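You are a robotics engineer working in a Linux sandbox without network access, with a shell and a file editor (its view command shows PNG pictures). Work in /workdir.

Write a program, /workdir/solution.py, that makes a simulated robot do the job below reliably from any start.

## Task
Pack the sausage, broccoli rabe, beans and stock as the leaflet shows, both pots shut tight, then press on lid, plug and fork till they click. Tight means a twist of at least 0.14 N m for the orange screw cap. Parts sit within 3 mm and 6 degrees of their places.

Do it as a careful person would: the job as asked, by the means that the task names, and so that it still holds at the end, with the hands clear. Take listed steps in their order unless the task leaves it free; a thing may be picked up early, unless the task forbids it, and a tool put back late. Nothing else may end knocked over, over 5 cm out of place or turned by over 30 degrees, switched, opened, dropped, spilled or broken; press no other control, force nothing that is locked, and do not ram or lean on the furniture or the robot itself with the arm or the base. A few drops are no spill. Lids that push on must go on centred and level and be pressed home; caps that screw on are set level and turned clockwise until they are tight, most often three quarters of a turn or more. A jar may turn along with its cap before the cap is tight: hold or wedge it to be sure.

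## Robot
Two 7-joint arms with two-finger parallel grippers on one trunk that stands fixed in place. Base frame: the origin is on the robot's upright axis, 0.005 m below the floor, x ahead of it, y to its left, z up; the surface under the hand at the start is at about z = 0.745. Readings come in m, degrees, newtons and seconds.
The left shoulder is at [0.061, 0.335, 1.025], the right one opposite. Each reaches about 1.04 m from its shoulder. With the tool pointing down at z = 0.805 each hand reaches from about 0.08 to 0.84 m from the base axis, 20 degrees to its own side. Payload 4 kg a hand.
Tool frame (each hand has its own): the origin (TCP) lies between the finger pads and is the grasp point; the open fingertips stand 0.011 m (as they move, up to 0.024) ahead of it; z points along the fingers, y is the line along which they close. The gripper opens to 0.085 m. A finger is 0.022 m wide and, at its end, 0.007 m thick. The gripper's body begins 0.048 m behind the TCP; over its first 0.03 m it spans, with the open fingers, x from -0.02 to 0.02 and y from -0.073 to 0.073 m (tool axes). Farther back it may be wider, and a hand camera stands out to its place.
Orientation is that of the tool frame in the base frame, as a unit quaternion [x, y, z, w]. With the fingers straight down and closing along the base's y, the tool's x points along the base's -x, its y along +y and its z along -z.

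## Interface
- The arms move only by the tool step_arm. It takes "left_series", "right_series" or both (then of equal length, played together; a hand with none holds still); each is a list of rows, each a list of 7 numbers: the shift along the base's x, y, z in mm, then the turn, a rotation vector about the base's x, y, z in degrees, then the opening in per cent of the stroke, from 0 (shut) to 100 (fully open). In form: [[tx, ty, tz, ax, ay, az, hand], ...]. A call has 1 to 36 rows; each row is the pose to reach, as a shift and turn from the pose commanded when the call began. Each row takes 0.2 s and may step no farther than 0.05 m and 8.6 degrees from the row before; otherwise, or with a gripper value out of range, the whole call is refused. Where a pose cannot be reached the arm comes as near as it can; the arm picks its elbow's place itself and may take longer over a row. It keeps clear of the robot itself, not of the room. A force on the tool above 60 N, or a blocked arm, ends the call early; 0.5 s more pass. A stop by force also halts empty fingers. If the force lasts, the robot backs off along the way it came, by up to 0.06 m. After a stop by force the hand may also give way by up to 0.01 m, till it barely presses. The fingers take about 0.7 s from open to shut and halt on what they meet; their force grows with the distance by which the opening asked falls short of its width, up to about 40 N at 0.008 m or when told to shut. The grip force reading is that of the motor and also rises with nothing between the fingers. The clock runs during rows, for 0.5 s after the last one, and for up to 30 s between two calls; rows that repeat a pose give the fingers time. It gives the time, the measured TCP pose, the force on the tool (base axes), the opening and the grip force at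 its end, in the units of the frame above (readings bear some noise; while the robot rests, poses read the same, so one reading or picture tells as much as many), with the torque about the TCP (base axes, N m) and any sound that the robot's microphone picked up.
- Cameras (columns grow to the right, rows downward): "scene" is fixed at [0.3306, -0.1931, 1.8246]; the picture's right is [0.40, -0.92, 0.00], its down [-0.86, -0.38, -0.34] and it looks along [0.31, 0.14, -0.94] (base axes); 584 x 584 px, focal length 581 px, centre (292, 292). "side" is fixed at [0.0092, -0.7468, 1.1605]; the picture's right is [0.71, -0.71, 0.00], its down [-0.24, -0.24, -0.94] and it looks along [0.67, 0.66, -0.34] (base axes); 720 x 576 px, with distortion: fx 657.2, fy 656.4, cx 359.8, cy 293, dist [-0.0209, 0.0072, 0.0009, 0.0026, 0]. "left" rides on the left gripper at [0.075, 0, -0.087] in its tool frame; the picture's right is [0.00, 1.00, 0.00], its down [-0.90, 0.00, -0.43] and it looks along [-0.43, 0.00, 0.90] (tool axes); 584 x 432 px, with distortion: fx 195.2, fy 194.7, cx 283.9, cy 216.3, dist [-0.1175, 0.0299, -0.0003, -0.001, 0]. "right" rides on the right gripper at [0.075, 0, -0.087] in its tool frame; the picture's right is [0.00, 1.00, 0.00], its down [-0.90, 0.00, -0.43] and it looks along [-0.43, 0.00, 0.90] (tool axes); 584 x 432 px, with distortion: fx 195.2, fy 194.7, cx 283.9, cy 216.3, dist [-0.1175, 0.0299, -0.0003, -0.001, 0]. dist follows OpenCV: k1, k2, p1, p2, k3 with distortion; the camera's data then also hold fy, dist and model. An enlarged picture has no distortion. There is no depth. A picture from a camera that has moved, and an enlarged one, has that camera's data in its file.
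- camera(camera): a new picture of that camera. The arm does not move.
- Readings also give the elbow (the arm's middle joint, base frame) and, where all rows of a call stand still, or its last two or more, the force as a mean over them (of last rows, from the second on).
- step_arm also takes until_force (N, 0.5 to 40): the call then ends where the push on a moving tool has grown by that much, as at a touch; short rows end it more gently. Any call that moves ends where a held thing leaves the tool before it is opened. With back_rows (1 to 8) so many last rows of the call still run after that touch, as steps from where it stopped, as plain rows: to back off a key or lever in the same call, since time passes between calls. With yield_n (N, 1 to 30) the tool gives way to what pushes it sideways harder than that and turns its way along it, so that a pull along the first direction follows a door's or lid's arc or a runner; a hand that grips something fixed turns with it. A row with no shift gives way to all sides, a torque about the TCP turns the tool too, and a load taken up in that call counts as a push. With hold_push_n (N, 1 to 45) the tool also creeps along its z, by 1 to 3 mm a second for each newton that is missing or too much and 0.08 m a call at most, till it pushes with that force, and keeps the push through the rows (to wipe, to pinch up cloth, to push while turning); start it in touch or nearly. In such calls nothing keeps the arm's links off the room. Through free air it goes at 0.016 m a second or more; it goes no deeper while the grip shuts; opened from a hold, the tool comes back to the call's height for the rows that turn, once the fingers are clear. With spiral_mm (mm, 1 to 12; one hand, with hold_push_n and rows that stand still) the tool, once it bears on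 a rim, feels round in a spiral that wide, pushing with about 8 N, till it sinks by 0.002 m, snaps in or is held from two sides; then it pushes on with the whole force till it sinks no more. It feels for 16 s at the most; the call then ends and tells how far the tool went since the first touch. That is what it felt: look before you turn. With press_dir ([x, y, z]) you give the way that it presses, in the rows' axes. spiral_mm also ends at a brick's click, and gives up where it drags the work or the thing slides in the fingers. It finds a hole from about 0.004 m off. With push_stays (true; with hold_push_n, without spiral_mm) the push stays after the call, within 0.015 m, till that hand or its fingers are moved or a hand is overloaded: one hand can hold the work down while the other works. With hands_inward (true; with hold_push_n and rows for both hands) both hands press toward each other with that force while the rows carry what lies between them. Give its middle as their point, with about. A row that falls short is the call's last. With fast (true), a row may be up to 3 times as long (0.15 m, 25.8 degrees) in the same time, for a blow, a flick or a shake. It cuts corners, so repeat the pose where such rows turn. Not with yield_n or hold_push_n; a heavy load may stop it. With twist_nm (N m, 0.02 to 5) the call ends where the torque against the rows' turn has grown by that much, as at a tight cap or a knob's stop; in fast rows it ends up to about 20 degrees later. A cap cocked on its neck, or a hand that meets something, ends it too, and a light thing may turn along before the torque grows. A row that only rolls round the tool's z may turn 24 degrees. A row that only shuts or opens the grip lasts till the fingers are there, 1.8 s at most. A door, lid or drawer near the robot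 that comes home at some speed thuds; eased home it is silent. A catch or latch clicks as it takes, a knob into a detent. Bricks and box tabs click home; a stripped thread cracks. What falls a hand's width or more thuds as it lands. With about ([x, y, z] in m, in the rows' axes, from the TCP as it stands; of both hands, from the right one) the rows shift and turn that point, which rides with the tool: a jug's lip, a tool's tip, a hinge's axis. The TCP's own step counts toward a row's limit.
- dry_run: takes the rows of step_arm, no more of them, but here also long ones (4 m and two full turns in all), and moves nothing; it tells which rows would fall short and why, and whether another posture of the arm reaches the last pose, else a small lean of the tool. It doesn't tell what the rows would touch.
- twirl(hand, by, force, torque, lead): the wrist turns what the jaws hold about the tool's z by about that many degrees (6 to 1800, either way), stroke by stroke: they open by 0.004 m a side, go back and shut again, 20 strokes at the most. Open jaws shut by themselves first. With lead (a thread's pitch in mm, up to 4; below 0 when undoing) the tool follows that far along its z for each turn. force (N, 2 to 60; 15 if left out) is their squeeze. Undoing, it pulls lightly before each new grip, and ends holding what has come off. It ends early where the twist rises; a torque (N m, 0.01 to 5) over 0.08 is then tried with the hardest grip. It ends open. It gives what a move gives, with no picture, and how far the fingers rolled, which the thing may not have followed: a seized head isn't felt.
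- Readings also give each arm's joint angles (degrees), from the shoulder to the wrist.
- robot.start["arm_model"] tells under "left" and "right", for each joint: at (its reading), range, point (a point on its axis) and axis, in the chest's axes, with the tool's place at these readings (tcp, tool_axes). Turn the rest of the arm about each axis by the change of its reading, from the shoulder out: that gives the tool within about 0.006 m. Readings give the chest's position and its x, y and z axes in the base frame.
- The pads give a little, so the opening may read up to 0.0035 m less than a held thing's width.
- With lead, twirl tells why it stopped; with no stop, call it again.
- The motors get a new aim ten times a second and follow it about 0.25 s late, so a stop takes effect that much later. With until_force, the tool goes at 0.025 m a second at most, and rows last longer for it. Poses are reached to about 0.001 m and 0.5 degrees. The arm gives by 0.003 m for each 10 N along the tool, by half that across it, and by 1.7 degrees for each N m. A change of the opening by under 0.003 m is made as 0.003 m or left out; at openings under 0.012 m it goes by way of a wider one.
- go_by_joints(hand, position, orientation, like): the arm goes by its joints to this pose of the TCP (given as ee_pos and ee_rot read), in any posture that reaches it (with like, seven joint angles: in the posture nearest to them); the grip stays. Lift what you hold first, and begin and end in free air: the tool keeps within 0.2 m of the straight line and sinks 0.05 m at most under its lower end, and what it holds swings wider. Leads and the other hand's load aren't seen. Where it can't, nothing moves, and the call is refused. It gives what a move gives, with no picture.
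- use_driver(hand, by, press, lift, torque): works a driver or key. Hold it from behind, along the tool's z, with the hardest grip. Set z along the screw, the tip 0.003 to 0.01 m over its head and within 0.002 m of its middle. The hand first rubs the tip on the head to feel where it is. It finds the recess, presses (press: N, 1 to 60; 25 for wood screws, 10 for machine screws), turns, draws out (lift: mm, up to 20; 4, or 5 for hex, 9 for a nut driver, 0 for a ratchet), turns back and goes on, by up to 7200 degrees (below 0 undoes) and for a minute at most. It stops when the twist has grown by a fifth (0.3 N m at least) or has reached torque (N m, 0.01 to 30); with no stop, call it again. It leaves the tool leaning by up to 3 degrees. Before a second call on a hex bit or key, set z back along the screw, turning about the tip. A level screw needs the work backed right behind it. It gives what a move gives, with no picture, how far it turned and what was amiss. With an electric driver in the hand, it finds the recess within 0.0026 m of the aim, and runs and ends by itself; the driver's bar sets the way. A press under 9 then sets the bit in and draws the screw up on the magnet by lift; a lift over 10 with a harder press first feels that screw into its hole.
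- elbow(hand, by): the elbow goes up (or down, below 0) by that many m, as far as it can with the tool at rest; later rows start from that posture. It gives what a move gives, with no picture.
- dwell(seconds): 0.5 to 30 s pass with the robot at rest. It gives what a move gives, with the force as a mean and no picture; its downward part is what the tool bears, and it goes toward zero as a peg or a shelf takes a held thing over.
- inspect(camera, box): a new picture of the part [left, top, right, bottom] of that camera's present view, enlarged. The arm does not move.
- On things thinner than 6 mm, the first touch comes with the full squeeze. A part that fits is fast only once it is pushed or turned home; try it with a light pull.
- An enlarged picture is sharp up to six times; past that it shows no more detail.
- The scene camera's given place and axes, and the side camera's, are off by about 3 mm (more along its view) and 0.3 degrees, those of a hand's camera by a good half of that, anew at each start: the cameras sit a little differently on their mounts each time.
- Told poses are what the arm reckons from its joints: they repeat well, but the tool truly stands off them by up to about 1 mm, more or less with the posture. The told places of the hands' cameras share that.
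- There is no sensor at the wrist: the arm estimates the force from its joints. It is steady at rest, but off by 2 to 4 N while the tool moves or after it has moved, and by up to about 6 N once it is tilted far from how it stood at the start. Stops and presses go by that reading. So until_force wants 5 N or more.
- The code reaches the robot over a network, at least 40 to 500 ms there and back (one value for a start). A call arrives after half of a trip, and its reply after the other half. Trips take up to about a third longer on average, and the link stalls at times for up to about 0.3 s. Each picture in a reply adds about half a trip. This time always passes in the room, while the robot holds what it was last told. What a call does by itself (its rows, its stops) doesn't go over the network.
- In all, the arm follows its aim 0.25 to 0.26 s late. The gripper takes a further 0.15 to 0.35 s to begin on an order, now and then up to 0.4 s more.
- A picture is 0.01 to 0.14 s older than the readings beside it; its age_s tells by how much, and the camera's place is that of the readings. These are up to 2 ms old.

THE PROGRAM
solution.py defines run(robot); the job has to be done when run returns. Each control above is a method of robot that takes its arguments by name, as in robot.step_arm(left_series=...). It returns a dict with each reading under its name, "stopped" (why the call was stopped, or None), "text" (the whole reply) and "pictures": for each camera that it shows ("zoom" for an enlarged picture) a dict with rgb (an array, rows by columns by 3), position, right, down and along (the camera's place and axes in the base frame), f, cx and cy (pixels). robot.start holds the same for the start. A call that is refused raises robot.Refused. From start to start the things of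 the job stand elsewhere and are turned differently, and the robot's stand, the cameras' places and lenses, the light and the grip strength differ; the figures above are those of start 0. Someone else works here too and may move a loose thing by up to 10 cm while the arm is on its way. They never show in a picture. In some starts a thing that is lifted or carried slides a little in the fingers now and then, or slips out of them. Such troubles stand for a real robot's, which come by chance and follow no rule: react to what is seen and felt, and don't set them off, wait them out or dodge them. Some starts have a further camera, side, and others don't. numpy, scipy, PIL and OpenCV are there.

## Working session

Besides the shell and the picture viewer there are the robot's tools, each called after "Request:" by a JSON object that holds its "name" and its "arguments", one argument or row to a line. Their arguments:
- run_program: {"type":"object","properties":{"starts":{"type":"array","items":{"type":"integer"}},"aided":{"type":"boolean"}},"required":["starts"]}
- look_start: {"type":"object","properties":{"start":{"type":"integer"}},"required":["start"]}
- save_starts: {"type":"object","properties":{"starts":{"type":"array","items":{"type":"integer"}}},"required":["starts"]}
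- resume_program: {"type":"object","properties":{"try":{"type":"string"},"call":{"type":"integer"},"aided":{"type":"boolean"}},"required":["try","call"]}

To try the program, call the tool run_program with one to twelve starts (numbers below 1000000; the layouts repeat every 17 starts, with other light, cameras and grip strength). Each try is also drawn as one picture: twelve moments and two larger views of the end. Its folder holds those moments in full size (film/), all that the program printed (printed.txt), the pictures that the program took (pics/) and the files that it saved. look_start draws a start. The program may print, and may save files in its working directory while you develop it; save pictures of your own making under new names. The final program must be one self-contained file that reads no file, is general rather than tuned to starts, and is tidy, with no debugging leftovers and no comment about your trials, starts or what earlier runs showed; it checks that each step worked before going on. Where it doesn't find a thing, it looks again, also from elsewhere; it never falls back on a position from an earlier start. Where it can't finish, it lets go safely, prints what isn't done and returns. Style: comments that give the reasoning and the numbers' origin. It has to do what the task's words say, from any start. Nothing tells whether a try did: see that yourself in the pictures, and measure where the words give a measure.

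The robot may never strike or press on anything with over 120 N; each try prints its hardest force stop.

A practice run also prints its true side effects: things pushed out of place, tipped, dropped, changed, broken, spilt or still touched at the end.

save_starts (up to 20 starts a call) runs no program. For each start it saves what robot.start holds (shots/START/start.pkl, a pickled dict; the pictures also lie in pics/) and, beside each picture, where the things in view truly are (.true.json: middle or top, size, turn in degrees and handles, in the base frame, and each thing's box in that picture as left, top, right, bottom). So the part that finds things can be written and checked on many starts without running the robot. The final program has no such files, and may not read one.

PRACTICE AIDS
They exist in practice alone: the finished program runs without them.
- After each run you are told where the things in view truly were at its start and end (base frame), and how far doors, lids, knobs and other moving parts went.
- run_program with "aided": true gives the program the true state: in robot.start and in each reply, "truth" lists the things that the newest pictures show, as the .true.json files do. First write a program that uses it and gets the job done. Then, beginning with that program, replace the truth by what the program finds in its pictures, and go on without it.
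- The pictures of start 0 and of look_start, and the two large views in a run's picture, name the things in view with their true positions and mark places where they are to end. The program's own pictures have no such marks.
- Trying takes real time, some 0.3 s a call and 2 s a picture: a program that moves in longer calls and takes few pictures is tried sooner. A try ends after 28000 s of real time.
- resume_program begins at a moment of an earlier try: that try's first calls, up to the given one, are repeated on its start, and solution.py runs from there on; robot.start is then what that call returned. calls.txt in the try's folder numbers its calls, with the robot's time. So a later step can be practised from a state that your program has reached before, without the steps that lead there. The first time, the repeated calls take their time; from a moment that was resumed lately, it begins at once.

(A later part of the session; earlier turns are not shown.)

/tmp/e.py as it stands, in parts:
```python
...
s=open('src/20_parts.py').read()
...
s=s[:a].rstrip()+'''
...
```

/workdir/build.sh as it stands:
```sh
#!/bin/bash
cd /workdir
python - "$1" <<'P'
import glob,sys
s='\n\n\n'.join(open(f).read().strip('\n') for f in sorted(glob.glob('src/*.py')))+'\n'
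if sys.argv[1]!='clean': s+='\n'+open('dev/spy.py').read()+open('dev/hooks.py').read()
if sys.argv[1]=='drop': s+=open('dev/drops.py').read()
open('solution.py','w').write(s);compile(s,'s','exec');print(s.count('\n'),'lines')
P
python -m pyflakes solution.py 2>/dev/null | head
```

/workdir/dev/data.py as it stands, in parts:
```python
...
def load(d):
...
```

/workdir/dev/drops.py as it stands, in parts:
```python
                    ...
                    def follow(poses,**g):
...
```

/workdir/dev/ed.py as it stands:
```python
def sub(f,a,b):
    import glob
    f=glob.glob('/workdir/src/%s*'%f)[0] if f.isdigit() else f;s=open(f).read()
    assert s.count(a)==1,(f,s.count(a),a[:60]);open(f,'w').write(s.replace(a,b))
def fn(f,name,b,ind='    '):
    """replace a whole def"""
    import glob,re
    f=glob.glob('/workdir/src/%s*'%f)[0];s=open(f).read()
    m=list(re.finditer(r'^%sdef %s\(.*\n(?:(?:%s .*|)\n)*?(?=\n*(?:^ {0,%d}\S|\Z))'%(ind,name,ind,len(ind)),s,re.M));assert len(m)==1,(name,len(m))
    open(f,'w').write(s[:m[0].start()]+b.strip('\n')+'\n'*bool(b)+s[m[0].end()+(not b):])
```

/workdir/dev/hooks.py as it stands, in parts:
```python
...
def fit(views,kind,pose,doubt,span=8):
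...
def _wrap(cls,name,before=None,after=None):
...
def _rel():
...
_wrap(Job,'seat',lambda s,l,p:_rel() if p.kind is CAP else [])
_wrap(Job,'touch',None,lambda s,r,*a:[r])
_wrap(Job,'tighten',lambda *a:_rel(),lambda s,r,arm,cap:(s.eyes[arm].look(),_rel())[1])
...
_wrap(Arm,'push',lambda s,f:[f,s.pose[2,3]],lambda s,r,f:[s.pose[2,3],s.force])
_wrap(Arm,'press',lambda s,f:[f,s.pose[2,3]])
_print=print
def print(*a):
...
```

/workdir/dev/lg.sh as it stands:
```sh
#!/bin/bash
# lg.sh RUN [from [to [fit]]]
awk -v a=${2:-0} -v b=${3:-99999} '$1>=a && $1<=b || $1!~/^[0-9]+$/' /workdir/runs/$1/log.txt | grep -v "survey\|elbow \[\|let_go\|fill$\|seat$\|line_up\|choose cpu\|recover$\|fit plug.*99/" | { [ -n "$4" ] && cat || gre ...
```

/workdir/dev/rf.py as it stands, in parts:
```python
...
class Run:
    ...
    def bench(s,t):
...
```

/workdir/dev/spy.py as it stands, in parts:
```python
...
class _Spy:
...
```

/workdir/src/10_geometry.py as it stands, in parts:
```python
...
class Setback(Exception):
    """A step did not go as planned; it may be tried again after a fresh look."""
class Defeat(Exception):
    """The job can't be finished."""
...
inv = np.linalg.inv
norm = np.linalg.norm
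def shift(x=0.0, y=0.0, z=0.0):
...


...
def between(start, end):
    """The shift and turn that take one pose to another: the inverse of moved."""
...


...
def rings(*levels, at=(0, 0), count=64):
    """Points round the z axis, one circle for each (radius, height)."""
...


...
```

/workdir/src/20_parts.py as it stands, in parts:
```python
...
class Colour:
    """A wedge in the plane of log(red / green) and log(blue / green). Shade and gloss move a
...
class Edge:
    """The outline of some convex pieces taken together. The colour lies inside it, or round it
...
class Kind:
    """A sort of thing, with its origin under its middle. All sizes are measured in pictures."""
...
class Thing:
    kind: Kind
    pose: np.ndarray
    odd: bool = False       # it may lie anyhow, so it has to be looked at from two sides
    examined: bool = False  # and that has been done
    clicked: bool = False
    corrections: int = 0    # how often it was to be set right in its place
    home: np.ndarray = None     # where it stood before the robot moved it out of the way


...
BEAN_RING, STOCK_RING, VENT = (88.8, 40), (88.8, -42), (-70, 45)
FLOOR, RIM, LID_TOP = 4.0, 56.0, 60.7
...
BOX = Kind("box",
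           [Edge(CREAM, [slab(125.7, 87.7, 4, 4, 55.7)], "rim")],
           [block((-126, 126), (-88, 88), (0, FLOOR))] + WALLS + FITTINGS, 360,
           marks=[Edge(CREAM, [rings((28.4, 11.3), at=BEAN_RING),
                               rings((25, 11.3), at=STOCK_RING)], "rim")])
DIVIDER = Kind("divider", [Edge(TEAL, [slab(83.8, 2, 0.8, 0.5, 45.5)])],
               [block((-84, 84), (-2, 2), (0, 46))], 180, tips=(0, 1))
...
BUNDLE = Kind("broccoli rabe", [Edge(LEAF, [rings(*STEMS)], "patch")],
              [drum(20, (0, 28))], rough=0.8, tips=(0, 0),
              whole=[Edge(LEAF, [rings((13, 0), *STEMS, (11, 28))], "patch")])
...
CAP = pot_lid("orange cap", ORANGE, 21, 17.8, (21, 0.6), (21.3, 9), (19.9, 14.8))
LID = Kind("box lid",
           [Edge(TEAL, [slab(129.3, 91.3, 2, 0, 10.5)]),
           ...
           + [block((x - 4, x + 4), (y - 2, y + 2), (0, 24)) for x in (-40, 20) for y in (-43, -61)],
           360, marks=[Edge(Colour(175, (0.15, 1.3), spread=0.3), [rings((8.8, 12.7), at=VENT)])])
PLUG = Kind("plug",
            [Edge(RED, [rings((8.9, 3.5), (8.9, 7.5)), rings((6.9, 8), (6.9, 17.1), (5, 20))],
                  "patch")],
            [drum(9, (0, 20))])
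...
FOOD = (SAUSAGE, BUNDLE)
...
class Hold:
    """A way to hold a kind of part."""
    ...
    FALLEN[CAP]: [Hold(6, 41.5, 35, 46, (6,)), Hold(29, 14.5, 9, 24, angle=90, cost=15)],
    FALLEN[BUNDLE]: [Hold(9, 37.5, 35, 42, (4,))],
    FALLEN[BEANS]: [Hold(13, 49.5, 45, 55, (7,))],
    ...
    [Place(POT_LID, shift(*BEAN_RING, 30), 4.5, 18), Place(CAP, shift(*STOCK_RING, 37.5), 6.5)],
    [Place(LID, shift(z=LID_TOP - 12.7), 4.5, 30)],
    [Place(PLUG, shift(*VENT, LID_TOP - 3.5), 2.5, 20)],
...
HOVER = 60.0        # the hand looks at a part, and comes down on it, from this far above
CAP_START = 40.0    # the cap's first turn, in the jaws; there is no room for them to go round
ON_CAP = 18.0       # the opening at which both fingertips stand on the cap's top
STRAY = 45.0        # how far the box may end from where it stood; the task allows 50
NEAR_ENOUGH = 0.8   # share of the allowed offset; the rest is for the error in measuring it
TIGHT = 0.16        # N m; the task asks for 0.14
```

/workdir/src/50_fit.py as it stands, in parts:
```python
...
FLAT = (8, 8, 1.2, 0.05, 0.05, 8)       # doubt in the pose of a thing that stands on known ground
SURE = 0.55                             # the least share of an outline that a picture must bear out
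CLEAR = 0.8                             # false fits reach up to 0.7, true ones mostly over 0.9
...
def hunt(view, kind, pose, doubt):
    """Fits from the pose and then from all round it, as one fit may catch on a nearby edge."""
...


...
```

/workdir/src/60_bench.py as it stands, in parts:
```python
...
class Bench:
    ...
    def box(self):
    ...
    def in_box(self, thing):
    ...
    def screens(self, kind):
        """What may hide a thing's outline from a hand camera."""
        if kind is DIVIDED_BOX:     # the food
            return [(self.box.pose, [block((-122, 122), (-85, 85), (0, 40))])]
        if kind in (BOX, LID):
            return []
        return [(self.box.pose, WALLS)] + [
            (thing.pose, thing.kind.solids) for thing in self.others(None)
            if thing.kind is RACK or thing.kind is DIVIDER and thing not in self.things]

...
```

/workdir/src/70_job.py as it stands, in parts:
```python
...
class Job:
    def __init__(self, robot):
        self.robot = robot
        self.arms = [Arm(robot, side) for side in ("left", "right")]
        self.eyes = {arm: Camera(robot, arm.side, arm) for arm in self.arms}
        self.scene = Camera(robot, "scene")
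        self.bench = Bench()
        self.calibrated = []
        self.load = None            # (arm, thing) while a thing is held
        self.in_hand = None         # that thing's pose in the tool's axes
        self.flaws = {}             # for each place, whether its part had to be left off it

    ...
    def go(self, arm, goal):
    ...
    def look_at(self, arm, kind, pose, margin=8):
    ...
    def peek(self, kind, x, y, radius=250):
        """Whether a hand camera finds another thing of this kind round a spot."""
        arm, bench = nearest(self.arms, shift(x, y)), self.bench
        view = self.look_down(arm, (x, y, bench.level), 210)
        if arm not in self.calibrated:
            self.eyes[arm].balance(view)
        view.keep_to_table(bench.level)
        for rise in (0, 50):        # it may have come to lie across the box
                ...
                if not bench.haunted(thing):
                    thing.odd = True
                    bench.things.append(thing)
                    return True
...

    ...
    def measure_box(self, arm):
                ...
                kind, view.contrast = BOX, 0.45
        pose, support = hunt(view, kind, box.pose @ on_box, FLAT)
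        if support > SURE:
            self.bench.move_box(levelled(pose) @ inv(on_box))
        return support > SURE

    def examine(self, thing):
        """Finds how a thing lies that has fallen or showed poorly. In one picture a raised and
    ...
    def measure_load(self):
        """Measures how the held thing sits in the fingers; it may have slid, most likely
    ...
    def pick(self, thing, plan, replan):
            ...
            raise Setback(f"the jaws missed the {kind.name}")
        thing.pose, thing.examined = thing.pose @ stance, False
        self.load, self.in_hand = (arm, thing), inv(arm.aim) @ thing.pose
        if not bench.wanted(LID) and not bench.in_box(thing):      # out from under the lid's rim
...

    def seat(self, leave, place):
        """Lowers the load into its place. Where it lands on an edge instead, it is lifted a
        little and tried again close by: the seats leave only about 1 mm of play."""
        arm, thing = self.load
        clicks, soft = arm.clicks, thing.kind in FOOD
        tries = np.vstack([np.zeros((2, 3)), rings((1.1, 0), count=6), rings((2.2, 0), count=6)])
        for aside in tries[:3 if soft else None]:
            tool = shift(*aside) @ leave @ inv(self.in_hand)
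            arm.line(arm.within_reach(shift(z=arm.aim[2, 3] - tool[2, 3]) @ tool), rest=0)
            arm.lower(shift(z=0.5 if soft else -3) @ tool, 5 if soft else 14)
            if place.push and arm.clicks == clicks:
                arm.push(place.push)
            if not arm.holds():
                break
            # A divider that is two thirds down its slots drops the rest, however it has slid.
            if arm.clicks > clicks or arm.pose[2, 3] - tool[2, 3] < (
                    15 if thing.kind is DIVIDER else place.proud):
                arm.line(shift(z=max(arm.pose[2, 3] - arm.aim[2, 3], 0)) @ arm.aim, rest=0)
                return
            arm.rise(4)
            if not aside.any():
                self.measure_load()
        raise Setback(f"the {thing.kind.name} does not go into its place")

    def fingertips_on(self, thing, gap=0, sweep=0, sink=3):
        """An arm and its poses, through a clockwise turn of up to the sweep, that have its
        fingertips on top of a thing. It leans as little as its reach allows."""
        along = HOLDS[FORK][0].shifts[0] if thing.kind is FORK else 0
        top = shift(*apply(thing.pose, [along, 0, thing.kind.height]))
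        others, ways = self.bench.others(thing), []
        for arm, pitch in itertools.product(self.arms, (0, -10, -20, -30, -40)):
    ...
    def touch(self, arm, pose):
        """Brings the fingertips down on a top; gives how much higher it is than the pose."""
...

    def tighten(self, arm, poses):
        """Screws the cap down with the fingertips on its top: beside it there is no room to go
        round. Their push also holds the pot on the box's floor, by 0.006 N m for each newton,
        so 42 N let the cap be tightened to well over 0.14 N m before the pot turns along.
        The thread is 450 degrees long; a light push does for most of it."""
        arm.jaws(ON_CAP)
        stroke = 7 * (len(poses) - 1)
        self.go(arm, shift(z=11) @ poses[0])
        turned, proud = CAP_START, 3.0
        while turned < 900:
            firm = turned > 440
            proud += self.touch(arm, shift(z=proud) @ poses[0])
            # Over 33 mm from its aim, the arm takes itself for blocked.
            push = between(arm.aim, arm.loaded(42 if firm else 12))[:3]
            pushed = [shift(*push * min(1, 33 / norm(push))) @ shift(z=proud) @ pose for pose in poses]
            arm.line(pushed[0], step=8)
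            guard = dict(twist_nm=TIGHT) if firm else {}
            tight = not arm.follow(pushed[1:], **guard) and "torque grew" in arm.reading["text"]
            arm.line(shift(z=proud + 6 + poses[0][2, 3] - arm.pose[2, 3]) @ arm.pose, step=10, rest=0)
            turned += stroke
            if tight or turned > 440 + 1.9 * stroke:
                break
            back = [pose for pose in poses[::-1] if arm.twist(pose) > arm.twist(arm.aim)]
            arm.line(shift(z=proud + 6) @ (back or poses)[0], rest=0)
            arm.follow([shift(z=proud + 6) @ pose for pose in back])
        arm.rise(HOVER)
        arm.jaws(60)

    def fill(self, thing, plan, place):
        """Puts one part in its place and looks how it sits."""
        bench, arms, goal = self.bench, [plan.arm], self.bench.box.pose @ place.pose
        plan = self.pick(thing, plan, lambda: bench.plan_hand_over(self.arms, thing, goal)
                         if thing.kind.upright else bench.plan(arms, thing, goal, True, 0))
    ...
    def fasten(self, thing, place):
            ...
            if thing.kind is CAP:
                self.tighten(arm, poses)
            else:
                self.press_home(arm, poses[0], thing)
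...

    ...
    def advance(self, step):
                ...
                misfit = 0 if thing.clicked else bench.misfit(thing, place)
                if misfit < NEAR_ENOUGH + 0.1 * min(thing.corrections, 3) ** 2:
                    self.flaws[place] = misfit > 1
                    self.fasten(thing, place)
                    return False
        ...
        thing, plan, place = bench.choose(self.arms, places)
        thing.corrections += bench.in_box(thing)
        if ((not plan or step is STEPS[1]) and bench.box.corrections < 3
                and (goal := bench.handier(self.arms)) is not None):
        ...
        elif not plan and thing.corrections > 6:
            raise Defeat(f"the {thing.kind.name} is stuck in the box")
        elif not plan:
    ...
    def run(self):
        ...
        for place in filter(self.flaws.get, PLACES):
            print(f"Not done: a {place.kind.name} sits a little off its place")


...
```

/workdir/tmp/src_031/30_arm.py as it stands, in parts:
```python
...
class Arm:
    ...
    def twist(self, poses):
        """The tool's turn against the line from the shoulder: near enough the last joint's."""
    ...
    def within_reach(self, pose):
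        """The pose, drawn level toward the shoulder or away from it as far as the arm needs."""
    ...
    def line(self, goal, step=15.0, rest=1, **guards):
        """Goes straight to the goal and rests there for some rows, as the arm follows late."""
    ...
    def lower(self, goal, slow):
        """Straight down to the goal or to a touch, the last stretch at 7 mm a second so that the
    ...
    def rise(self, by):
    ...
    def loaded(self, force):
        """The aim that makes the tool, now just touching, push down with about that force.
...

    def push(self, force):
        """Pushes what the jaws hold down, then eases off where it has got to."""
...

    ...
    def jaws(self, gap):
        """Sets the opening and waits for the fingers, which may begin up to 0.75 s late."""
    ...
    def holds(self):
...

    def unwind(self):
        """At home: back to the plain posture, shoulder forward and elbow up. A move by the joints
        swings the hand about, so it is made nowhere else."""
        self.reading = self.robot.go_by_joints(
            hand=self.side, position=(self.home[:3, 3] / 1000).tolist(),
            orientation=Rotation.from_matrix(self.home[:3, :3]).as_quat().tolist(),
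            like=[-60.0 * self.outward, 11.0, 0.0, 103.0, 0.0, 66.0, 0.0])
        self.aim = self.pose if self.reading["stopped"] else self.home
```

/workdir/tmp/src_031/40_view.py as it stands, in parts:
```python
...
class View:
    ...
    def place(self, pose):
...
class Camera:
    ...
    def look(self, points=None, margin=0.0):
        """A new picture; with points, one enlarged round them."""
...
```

```bash
cd /workdir/dev; cat > _e.py <<'E'
from ed import *
sub('20','''LID = Kind("box lid",''','''VENT_RING = Kind("vent", [Edge(Colour(175, (0.15, 1.3), spread=0.3), [rings((8.8, 12.7), at=VENT)])],
                 [])
LID = Kind("box lid",''')
sub('20','''marks=[Edge(Colour(175, (0.15, 1.3), spread=0.3), [rings((8.8, 12.7), at=VENT)])])''','marks=VENT_RING.edges)')
sub('20',"shift(z=LID_TOP - 12.7), 4.5, 30)","shift(z=LID_TOP - 12.7), 2.7, 30)")
sub('20','''    clicked: bool = False
''','''    clicked: bool = False
    jammed: bool = False    # it was pressed and did not click, so it has to be set anew
''')
sub('60',"        if kind in (BOX, LID):\n            return []","        if kind in (BOX, LID, VENT_RING):\n            return []")
sub('70','''        pose, support = hunt(view, kind, box.pose @ on_box, FLAT)
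        if support > SURE:
''','''        pose, support = hunt(view, kind, box.pose @ on_box, FLAT)
        if support > SURE and kind is LID and self.load and self.load[1].kind is PLUG:
            vent = fit([self.look_at(arm, VENT_RING, pose)], VENT_RING, pose, (4, 4, *[0.01] * 4), 4)
            pose = vent[0] if vent[1] > CLEAR else pose
        if support > SURE:
''')
fn('70','seat','''
    def seat(self, leave, place):
        """Lowers the load into its place. Where it lands on an edge instead, it is lifted a
        little and tried again close by: the seats leave only about 1 mm of play. Heights are good
        to about 1 mm, so one that is too great still counts if another try ended higher yet."""
        arm, thing = self.load
        clicks, soft, highest = arm.clicks, thing.kind in FOOD, 0
        # A divider that is two thirds down its slots drops the rest, however it has slid.
        proud = 15 if thing.kind is DIVIDER else place.proud
        tries = np.vstack([np.zeros((2, 3)), rings((1.1, 0), count=6), rings((2.2, 0), count=6)])
        for aside in tries[:3 if soft else None]:
            tool = shift(*aside) @ leave @ inv(self.in_hand)
            arm.line(arm.within_reach(shift(z=arm.aim[2, 3] - tool[2, 3]) @ tool), rest=0)
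            arm.lower(shift(z=0.5 if soft else -3) @ tool, 5 if soft else 14)
            if thing.kind is LID and arm.pose[2, 3] - tool[2, 3] > proud:
                arm.wiggle()        # forced off the rim, it would jolt the food out of place
            if place.push and arm.clicks == clicks:
                arm.push(place.push)
            if not arm.holds():
                break
            height = arm.pose[2, 3] - tool[2, 3]
            highest = max(highest, height)
            if arm.clicks > clicks or height < np.clip(highest - 1.5, proud, proud + 0.7):
                arm.line(shift(z=max(arm.pose[2, 3] - arm.aim[2, 3], 0)) @ arm.aim, rest=0)
                return
            arm.rise(4)
            if not aside.any():
                self.measure_load()
        raise Setback(f"the {thing.kind.name} does not go into its place")
''')
sub('30','''    def push(self, force):''','''    def wiggle(self):
        """Rubs what the jaws hold round a small circle, lightly, so that it finds its seat."""
        self.follow([shift(*aside) @ self.loaded(4) for aside in rings((2, 0), (0, 0), count=12)[:15]])

    def push(self, force):''')
sub('70','''            thing.odd = True
            raise Setback(f"the {thing.kind.name} has not clicked")''','''            thing.odd = thing.jammed = True
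            raise Setback(f"the {thing.kind.name} has not clicked")''')
sub('70','thing.pose, thing.examined = thing.pose @ stance, False\n','thing.pose, thing.examined, thing.jammed = thing.pose @ stance, False, False\n')
sub('70','''                if misfit < NEAR_ENOUGH + 0.1 * min(thing.corrections, 3) ** 2:
''','''                if misfit < NEAR_ENOUGH + 0.1 * min(thing.corrections, 3) ** 2 and not thing.jammed:
''')
sub('20',"NEAR_ENOUGH = 0.8 ","NEAR_ENOUGH = 0.7 ")
fn('30','unwind','''
    def unwind(self):
        """At home: back to the plain posture, shoulder forward and elbow up, if there is a way.
        A move by the joints swings the hand about, so it is made nowhere else."""
        with contextlib.suppress(self.robot.Refused):
            self.reading = self.robot.go_by_joints(
                hand=self.side, position=(self.home[:3, 3] / 1000).tolist(),
                orientation=Rotation.from_matrix(self.home[:3, :3]).as_quat().tolist(),
                like=[-60.0 * self.outward, 11.0, 0.0, 103.0, 0.0, 66.0, 0.0])
            self.aim = self.pose if self.reading["stopped"] else self.home
''')
fn('70','tighten','''
    def tighten(self, arm, poses):
        """Screws the cap down with the fingertips on its top: beside it there is no room to go
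        round. Their push also holds the pot on the box's floor, by 0.006 N m for each newton,
        so 42 N let the cap be tightened to well over 0.14 N m before the pot turns along.
        The thread is 450 degrees long; a light push does for most of it. True if the cap has
        sunk, as it does by over 3 mm when it runs on its thread, and the twist was felt."""
        def stroke(force, poses, **guard):
            heights.append(heights[-1] + self.touch(arm, shift(z=heights[-1]) @ poses[0]))
            # Over 33 mm from its aim, the arm takes itself for blocked.
            push = between(arm.aim, arm.loaded(force))[:3]
            pushed = shift(*push * min(1, 33 / norm(push))) @ shift(z=heights[-1]) @ poses
            lifted = shift(z=heights[-1] + 6) @ poses
            arm.line(pushed[0], step=8)
            felt = not arm.follow(pushed[1:], **guard) and "torque grew" in arm.reading["text"]
            arm.line(shift(z=lifted[0, 2, 3] - arm.pose[2, 3]) @ arm.pose, step=10, rest=0)
            back = lifted[np.abs(arm.twist(lifted) - arm.twist(arm.aim)).argmin()::-1]
            arm.line(back[0], rest=0)
            arm.follow(back)
            return felt

        heights = [3.0]
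        arm.jaws(ON_CAP)
        self.go(arm, shift(z=11) @ poses[0])
        for _ in np.arange(CAP_START, 445, 7 * (len(poses) - 1)):
            stroke(12, poses)
        felt = any(stroke(42, poses, twist_nm=TIGHT) for _ in range(3))
        stroke(42, poses[:8])       # the twist is read roughly, so go on till the pot turns along
        arm.rise(HOVER)
        arm.jaws(60)
        return felt and (heights[1] - heights[-1] > 2 or heights[-1] < 1)
''')
sub('70','''                self.tighten(arm, poses)
''','''                if not self.tighten(arm, poses):
                    self.flaws[place] = "may not be tight"
''')
sub('70','''                    self.flaws[place] = misfit > 1
''','''                    self.flaws[place] = "sits a little off its place" if misfit > 1 else None
''')
sub('70','''            print(f"Not done: a {place.kind.name} sits a little off its place")''','''            print(f"Not done: a {place.kind.name} {self.flaws[place]}")''')
sub('70',"# for each place, whether its part had to be left off it","# for each place, what is amiss with the part in it")
sub('/workdir/dev/hooks.py',"_wrap(Job,'touch',None,lambda s,r,*a:[r])","_wrap(Job,'touch',None,lambda s,r,arm,*a:[r]+([(s.eyes[arm].look(),_rel())[1]] if _Spy.me.tag=='tighten' and _Spy.truth else []))")
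sub('/workdir/dev/hooks.py',"_wrap(Arm,'press',","_wrap(Arm,'wiggle',lambda s:[s.pose[2,3]],lambda s,r:[s.pose[2,3]])\n_wrap(Arm,'press',")
E
python _e.py; cat drops.py; ./lg.sh 032_start307 625 900 | cut -c1-130 | head -40
```

```text
# ---- development: drop things on purpose, go on after a failed step
def _drops(P):
    rng=[];done=set();_tr=Job.travel;_pe=Job.persist
    def travel(s,arm,goal):
        if not rng: rng.append(np.random.default_rng(int(s.robot.start['left_ee_pos'][0]*1e5)+_SEED))
        if s.load and s.load[0] is arm and apart(arm.aim,goal)>60:
            k=s.load[1].kind;key=(k.name,len(s.bench.packed))
            if key not in done and not k.upright:
                done.add(key)
                if rng[0].random()<P.get(k.name,0):
                    def follow(poses,**g):
                        del arm.follow
                        n=int(rng[0].integers(4,max(min(21,len(poses)-3),5)))
                        rows=[[*map(float,between(arm.aim,p)),float((arm.opening if i<n-1 else min(arm.hold.free+4,85))/STROKE*100)] for i,p in enumerate(poses[:n+2])]
                        arm.reading=s.robot.step_arm(**{arm.side+'_series':rows});arm.aim=poses[n+1];arm.follow([arm.aim]*3);arm.reading=dict(arm.reading,stopped='DROP %d'%n);return False
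                    arm.follow=follow
        return _tr(s,arm,goal)
    def persist(s,action,tries):
        if s.bench.overview and _ONLY:
            i=next((i for i,st in enumerate(STEPS) if any(p not in s.bench.packed for p in st)),None)
            if i is not None and i>max(_ONLY): raise Setback('stop')
            if i is not None and i not in _ONLY: s.bench.packed+=STEPS[i];return
        try: _pe(s,action,min(tries,12))
        except Setback:
            if not s.bench.overview: raise
            step=next(st for st in STEPS if any(p not in s.bench.packed for p in st));LOG('PRINT SKIP');s.recover()
            if step[0].kind in (BEANS,LID): raise
            s.bench.packed+=[p for p in step if p not in s.bench.packed]
    _lu=Job.line_up
    def line_up(s,stance,place):
        P=_lu(s,stance,place)
        if place.kind is BUNDLE and place not in done:
            done.add(place)
            if rng[0].random()<_OFF:
                LOG('PRINT OFF');P=shift(*apply(turn(z=heading(s.bench.box.pose[:3,1])+rng[0].choice([0,180])+rng[0].uniform(-30,30)),[4,0,0]))@P
        return P
    Job.line_up=line_up;Job.travel=travel;Job.persist=persist
_SEED=3;_ONLY=(0,2,3,4);_OFF=0
_drops({'divider':0,'sausage':.4,'broccoli rabe':.4,'bean pot':.45,'stock pot':.45,'green lid':.8,'orange cap':.8,'box lid':.7,'plug':.7,'fork':.7})
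 627 lower -> True [0 -0.3 0.1 0 0.1 -0.2] F [-0.1 -1.0 -0.5] gap 61.9
 629 lower -> True [0.1 -0.2 -0.1 0 0.1 -0.2] F [0.1 -0.8 0.8] gap 61.9
 632 pick -> gap 36.7 F 4.7 cost 6.2 [20.9 706.3 786.2 -1.4 -5.0 48.7] drop 0
 632 set_down
 633 #363 step_arm ['stopped in row 5 (right hand): the held thing left the tool']
 633 PRINT Setback: the right arm was stopped: stopped in row 5 (right hand): the held thing left the tool; the commanded pose is 
 636 peek
 650 examine BROCCOLI RABE [691.1 -57.9 741.7]
 663 examine -> BROCCOLI RABE z -0.33 err [0.5 0.3 -0.6] tilt 90/103
 663 drag
 691 lower -> True [0.2 -0.3 0.1 -0.1 0 0.2] F [0.3 -1.9 -0.9] gap 0
 696 examine BROCCOLI RABE [689.0 -73.7 741.4]
 702 examine -> BROCCOLI RABE z -0.24 err [0.9 0.2 -0.5] tilt 90/102
 702 drag
 730 lower -> True [0 -0.3 -0.4 0 0 0.3] F [0.1 -1.1 0.5] gap 0
 734 examine BROCCOLI RABE [686.9 -74.5 741.5]
 741 examine -> BROCCOLI RABE z -0.26 err [0.9 -0.3 -0.5] tilt 90/102
 741 drag
 770 lower -> True [0.1 0.1 -0.4 0 0.2 0.1] F [1.2 0 -0.6] gap 0
 774 examine BROCCOLI RABE [686.8 -73.3 741.5]
 780 examine -> BROCCOLI RABE z -0.26 err [0.9 -0.2 -0.5] tilt 90/103
 780 drag
 810 lower -> True [0.2 -0.3 -0.4 0 0 0.3] F [-0.1 -1.2 -0.7] gap 0
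 815 examine BROCCOLI RABE [686.9 -72.8 741.5]
 821 examine -> BROCCOLI RABE z -0.11 err [1.0 -2.8 0.6] tilt 90/84
 834 pick ===== BROCCOLI RABE right cost 26.26 [22.1 676.5 776.0 17.4 -9.8 -119.3] [47.5 600.5 764.9 6.4 -69.7 5.3]
 852 lower -> True [-0.1 -0.2 0 -0.1 -0.3 -0.2] F [1.1 0.5 -0.5] gap 61.3
 854 lower -> True [0 -0.7 -0.5 -0.1 -0.2 -0.1] F [0.4 0.6 0.4] gap 61.3
 856 pick -> gap 37.5 F 7.2 cost 6.69 [22.2 676.4 776.1 17.6 -9.5 -118.3] drop 0
 856 set_down
 874 lower -> True [0.2 0.5 2.3 0.4 -0.2 -0.2] F [0.7 3.5 3.1] gap 37.5
 877 examine broccoli rabe [475.0 125.0 741.7]
```

```bash
cd /workdir/dev; cat > _e.py <<'E'
from ed import *
sub('20',"FALLEN[BUNDLE]: [Hold(9, 37.5, 35, 42, (4,))],","FALLEN[BUNDLE]: [Hold(9, 37.5, 35, 42, (4,)), Hold(13, 28, 26, 36, angle=90, cost=15)],")
sub('70',"thing.corrections += bench.in_box(thing)\n","thing.corrections += bench.in_box(thing) or not plan\n")
sub('70','is stuck in the box','is stuck')
sub('drops.py',"raise Setback('stop')","raise Defeat('stop')")
sub('drops.py',"except Setback:","except Defeat:")
sub('drops.py',"_SEED=3;_ONLY=(0,2,3,4)","_SEED=4;_ONLY=(0,5,6,7)")
sub('drops.py',"'divider':0,","'divider':0.25,")
E
python _e.py; cd ..; ./build.sh drop; rm -rf tmp/src_032; cp -r src tmp/src_032
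```

```text
2536 lines
```

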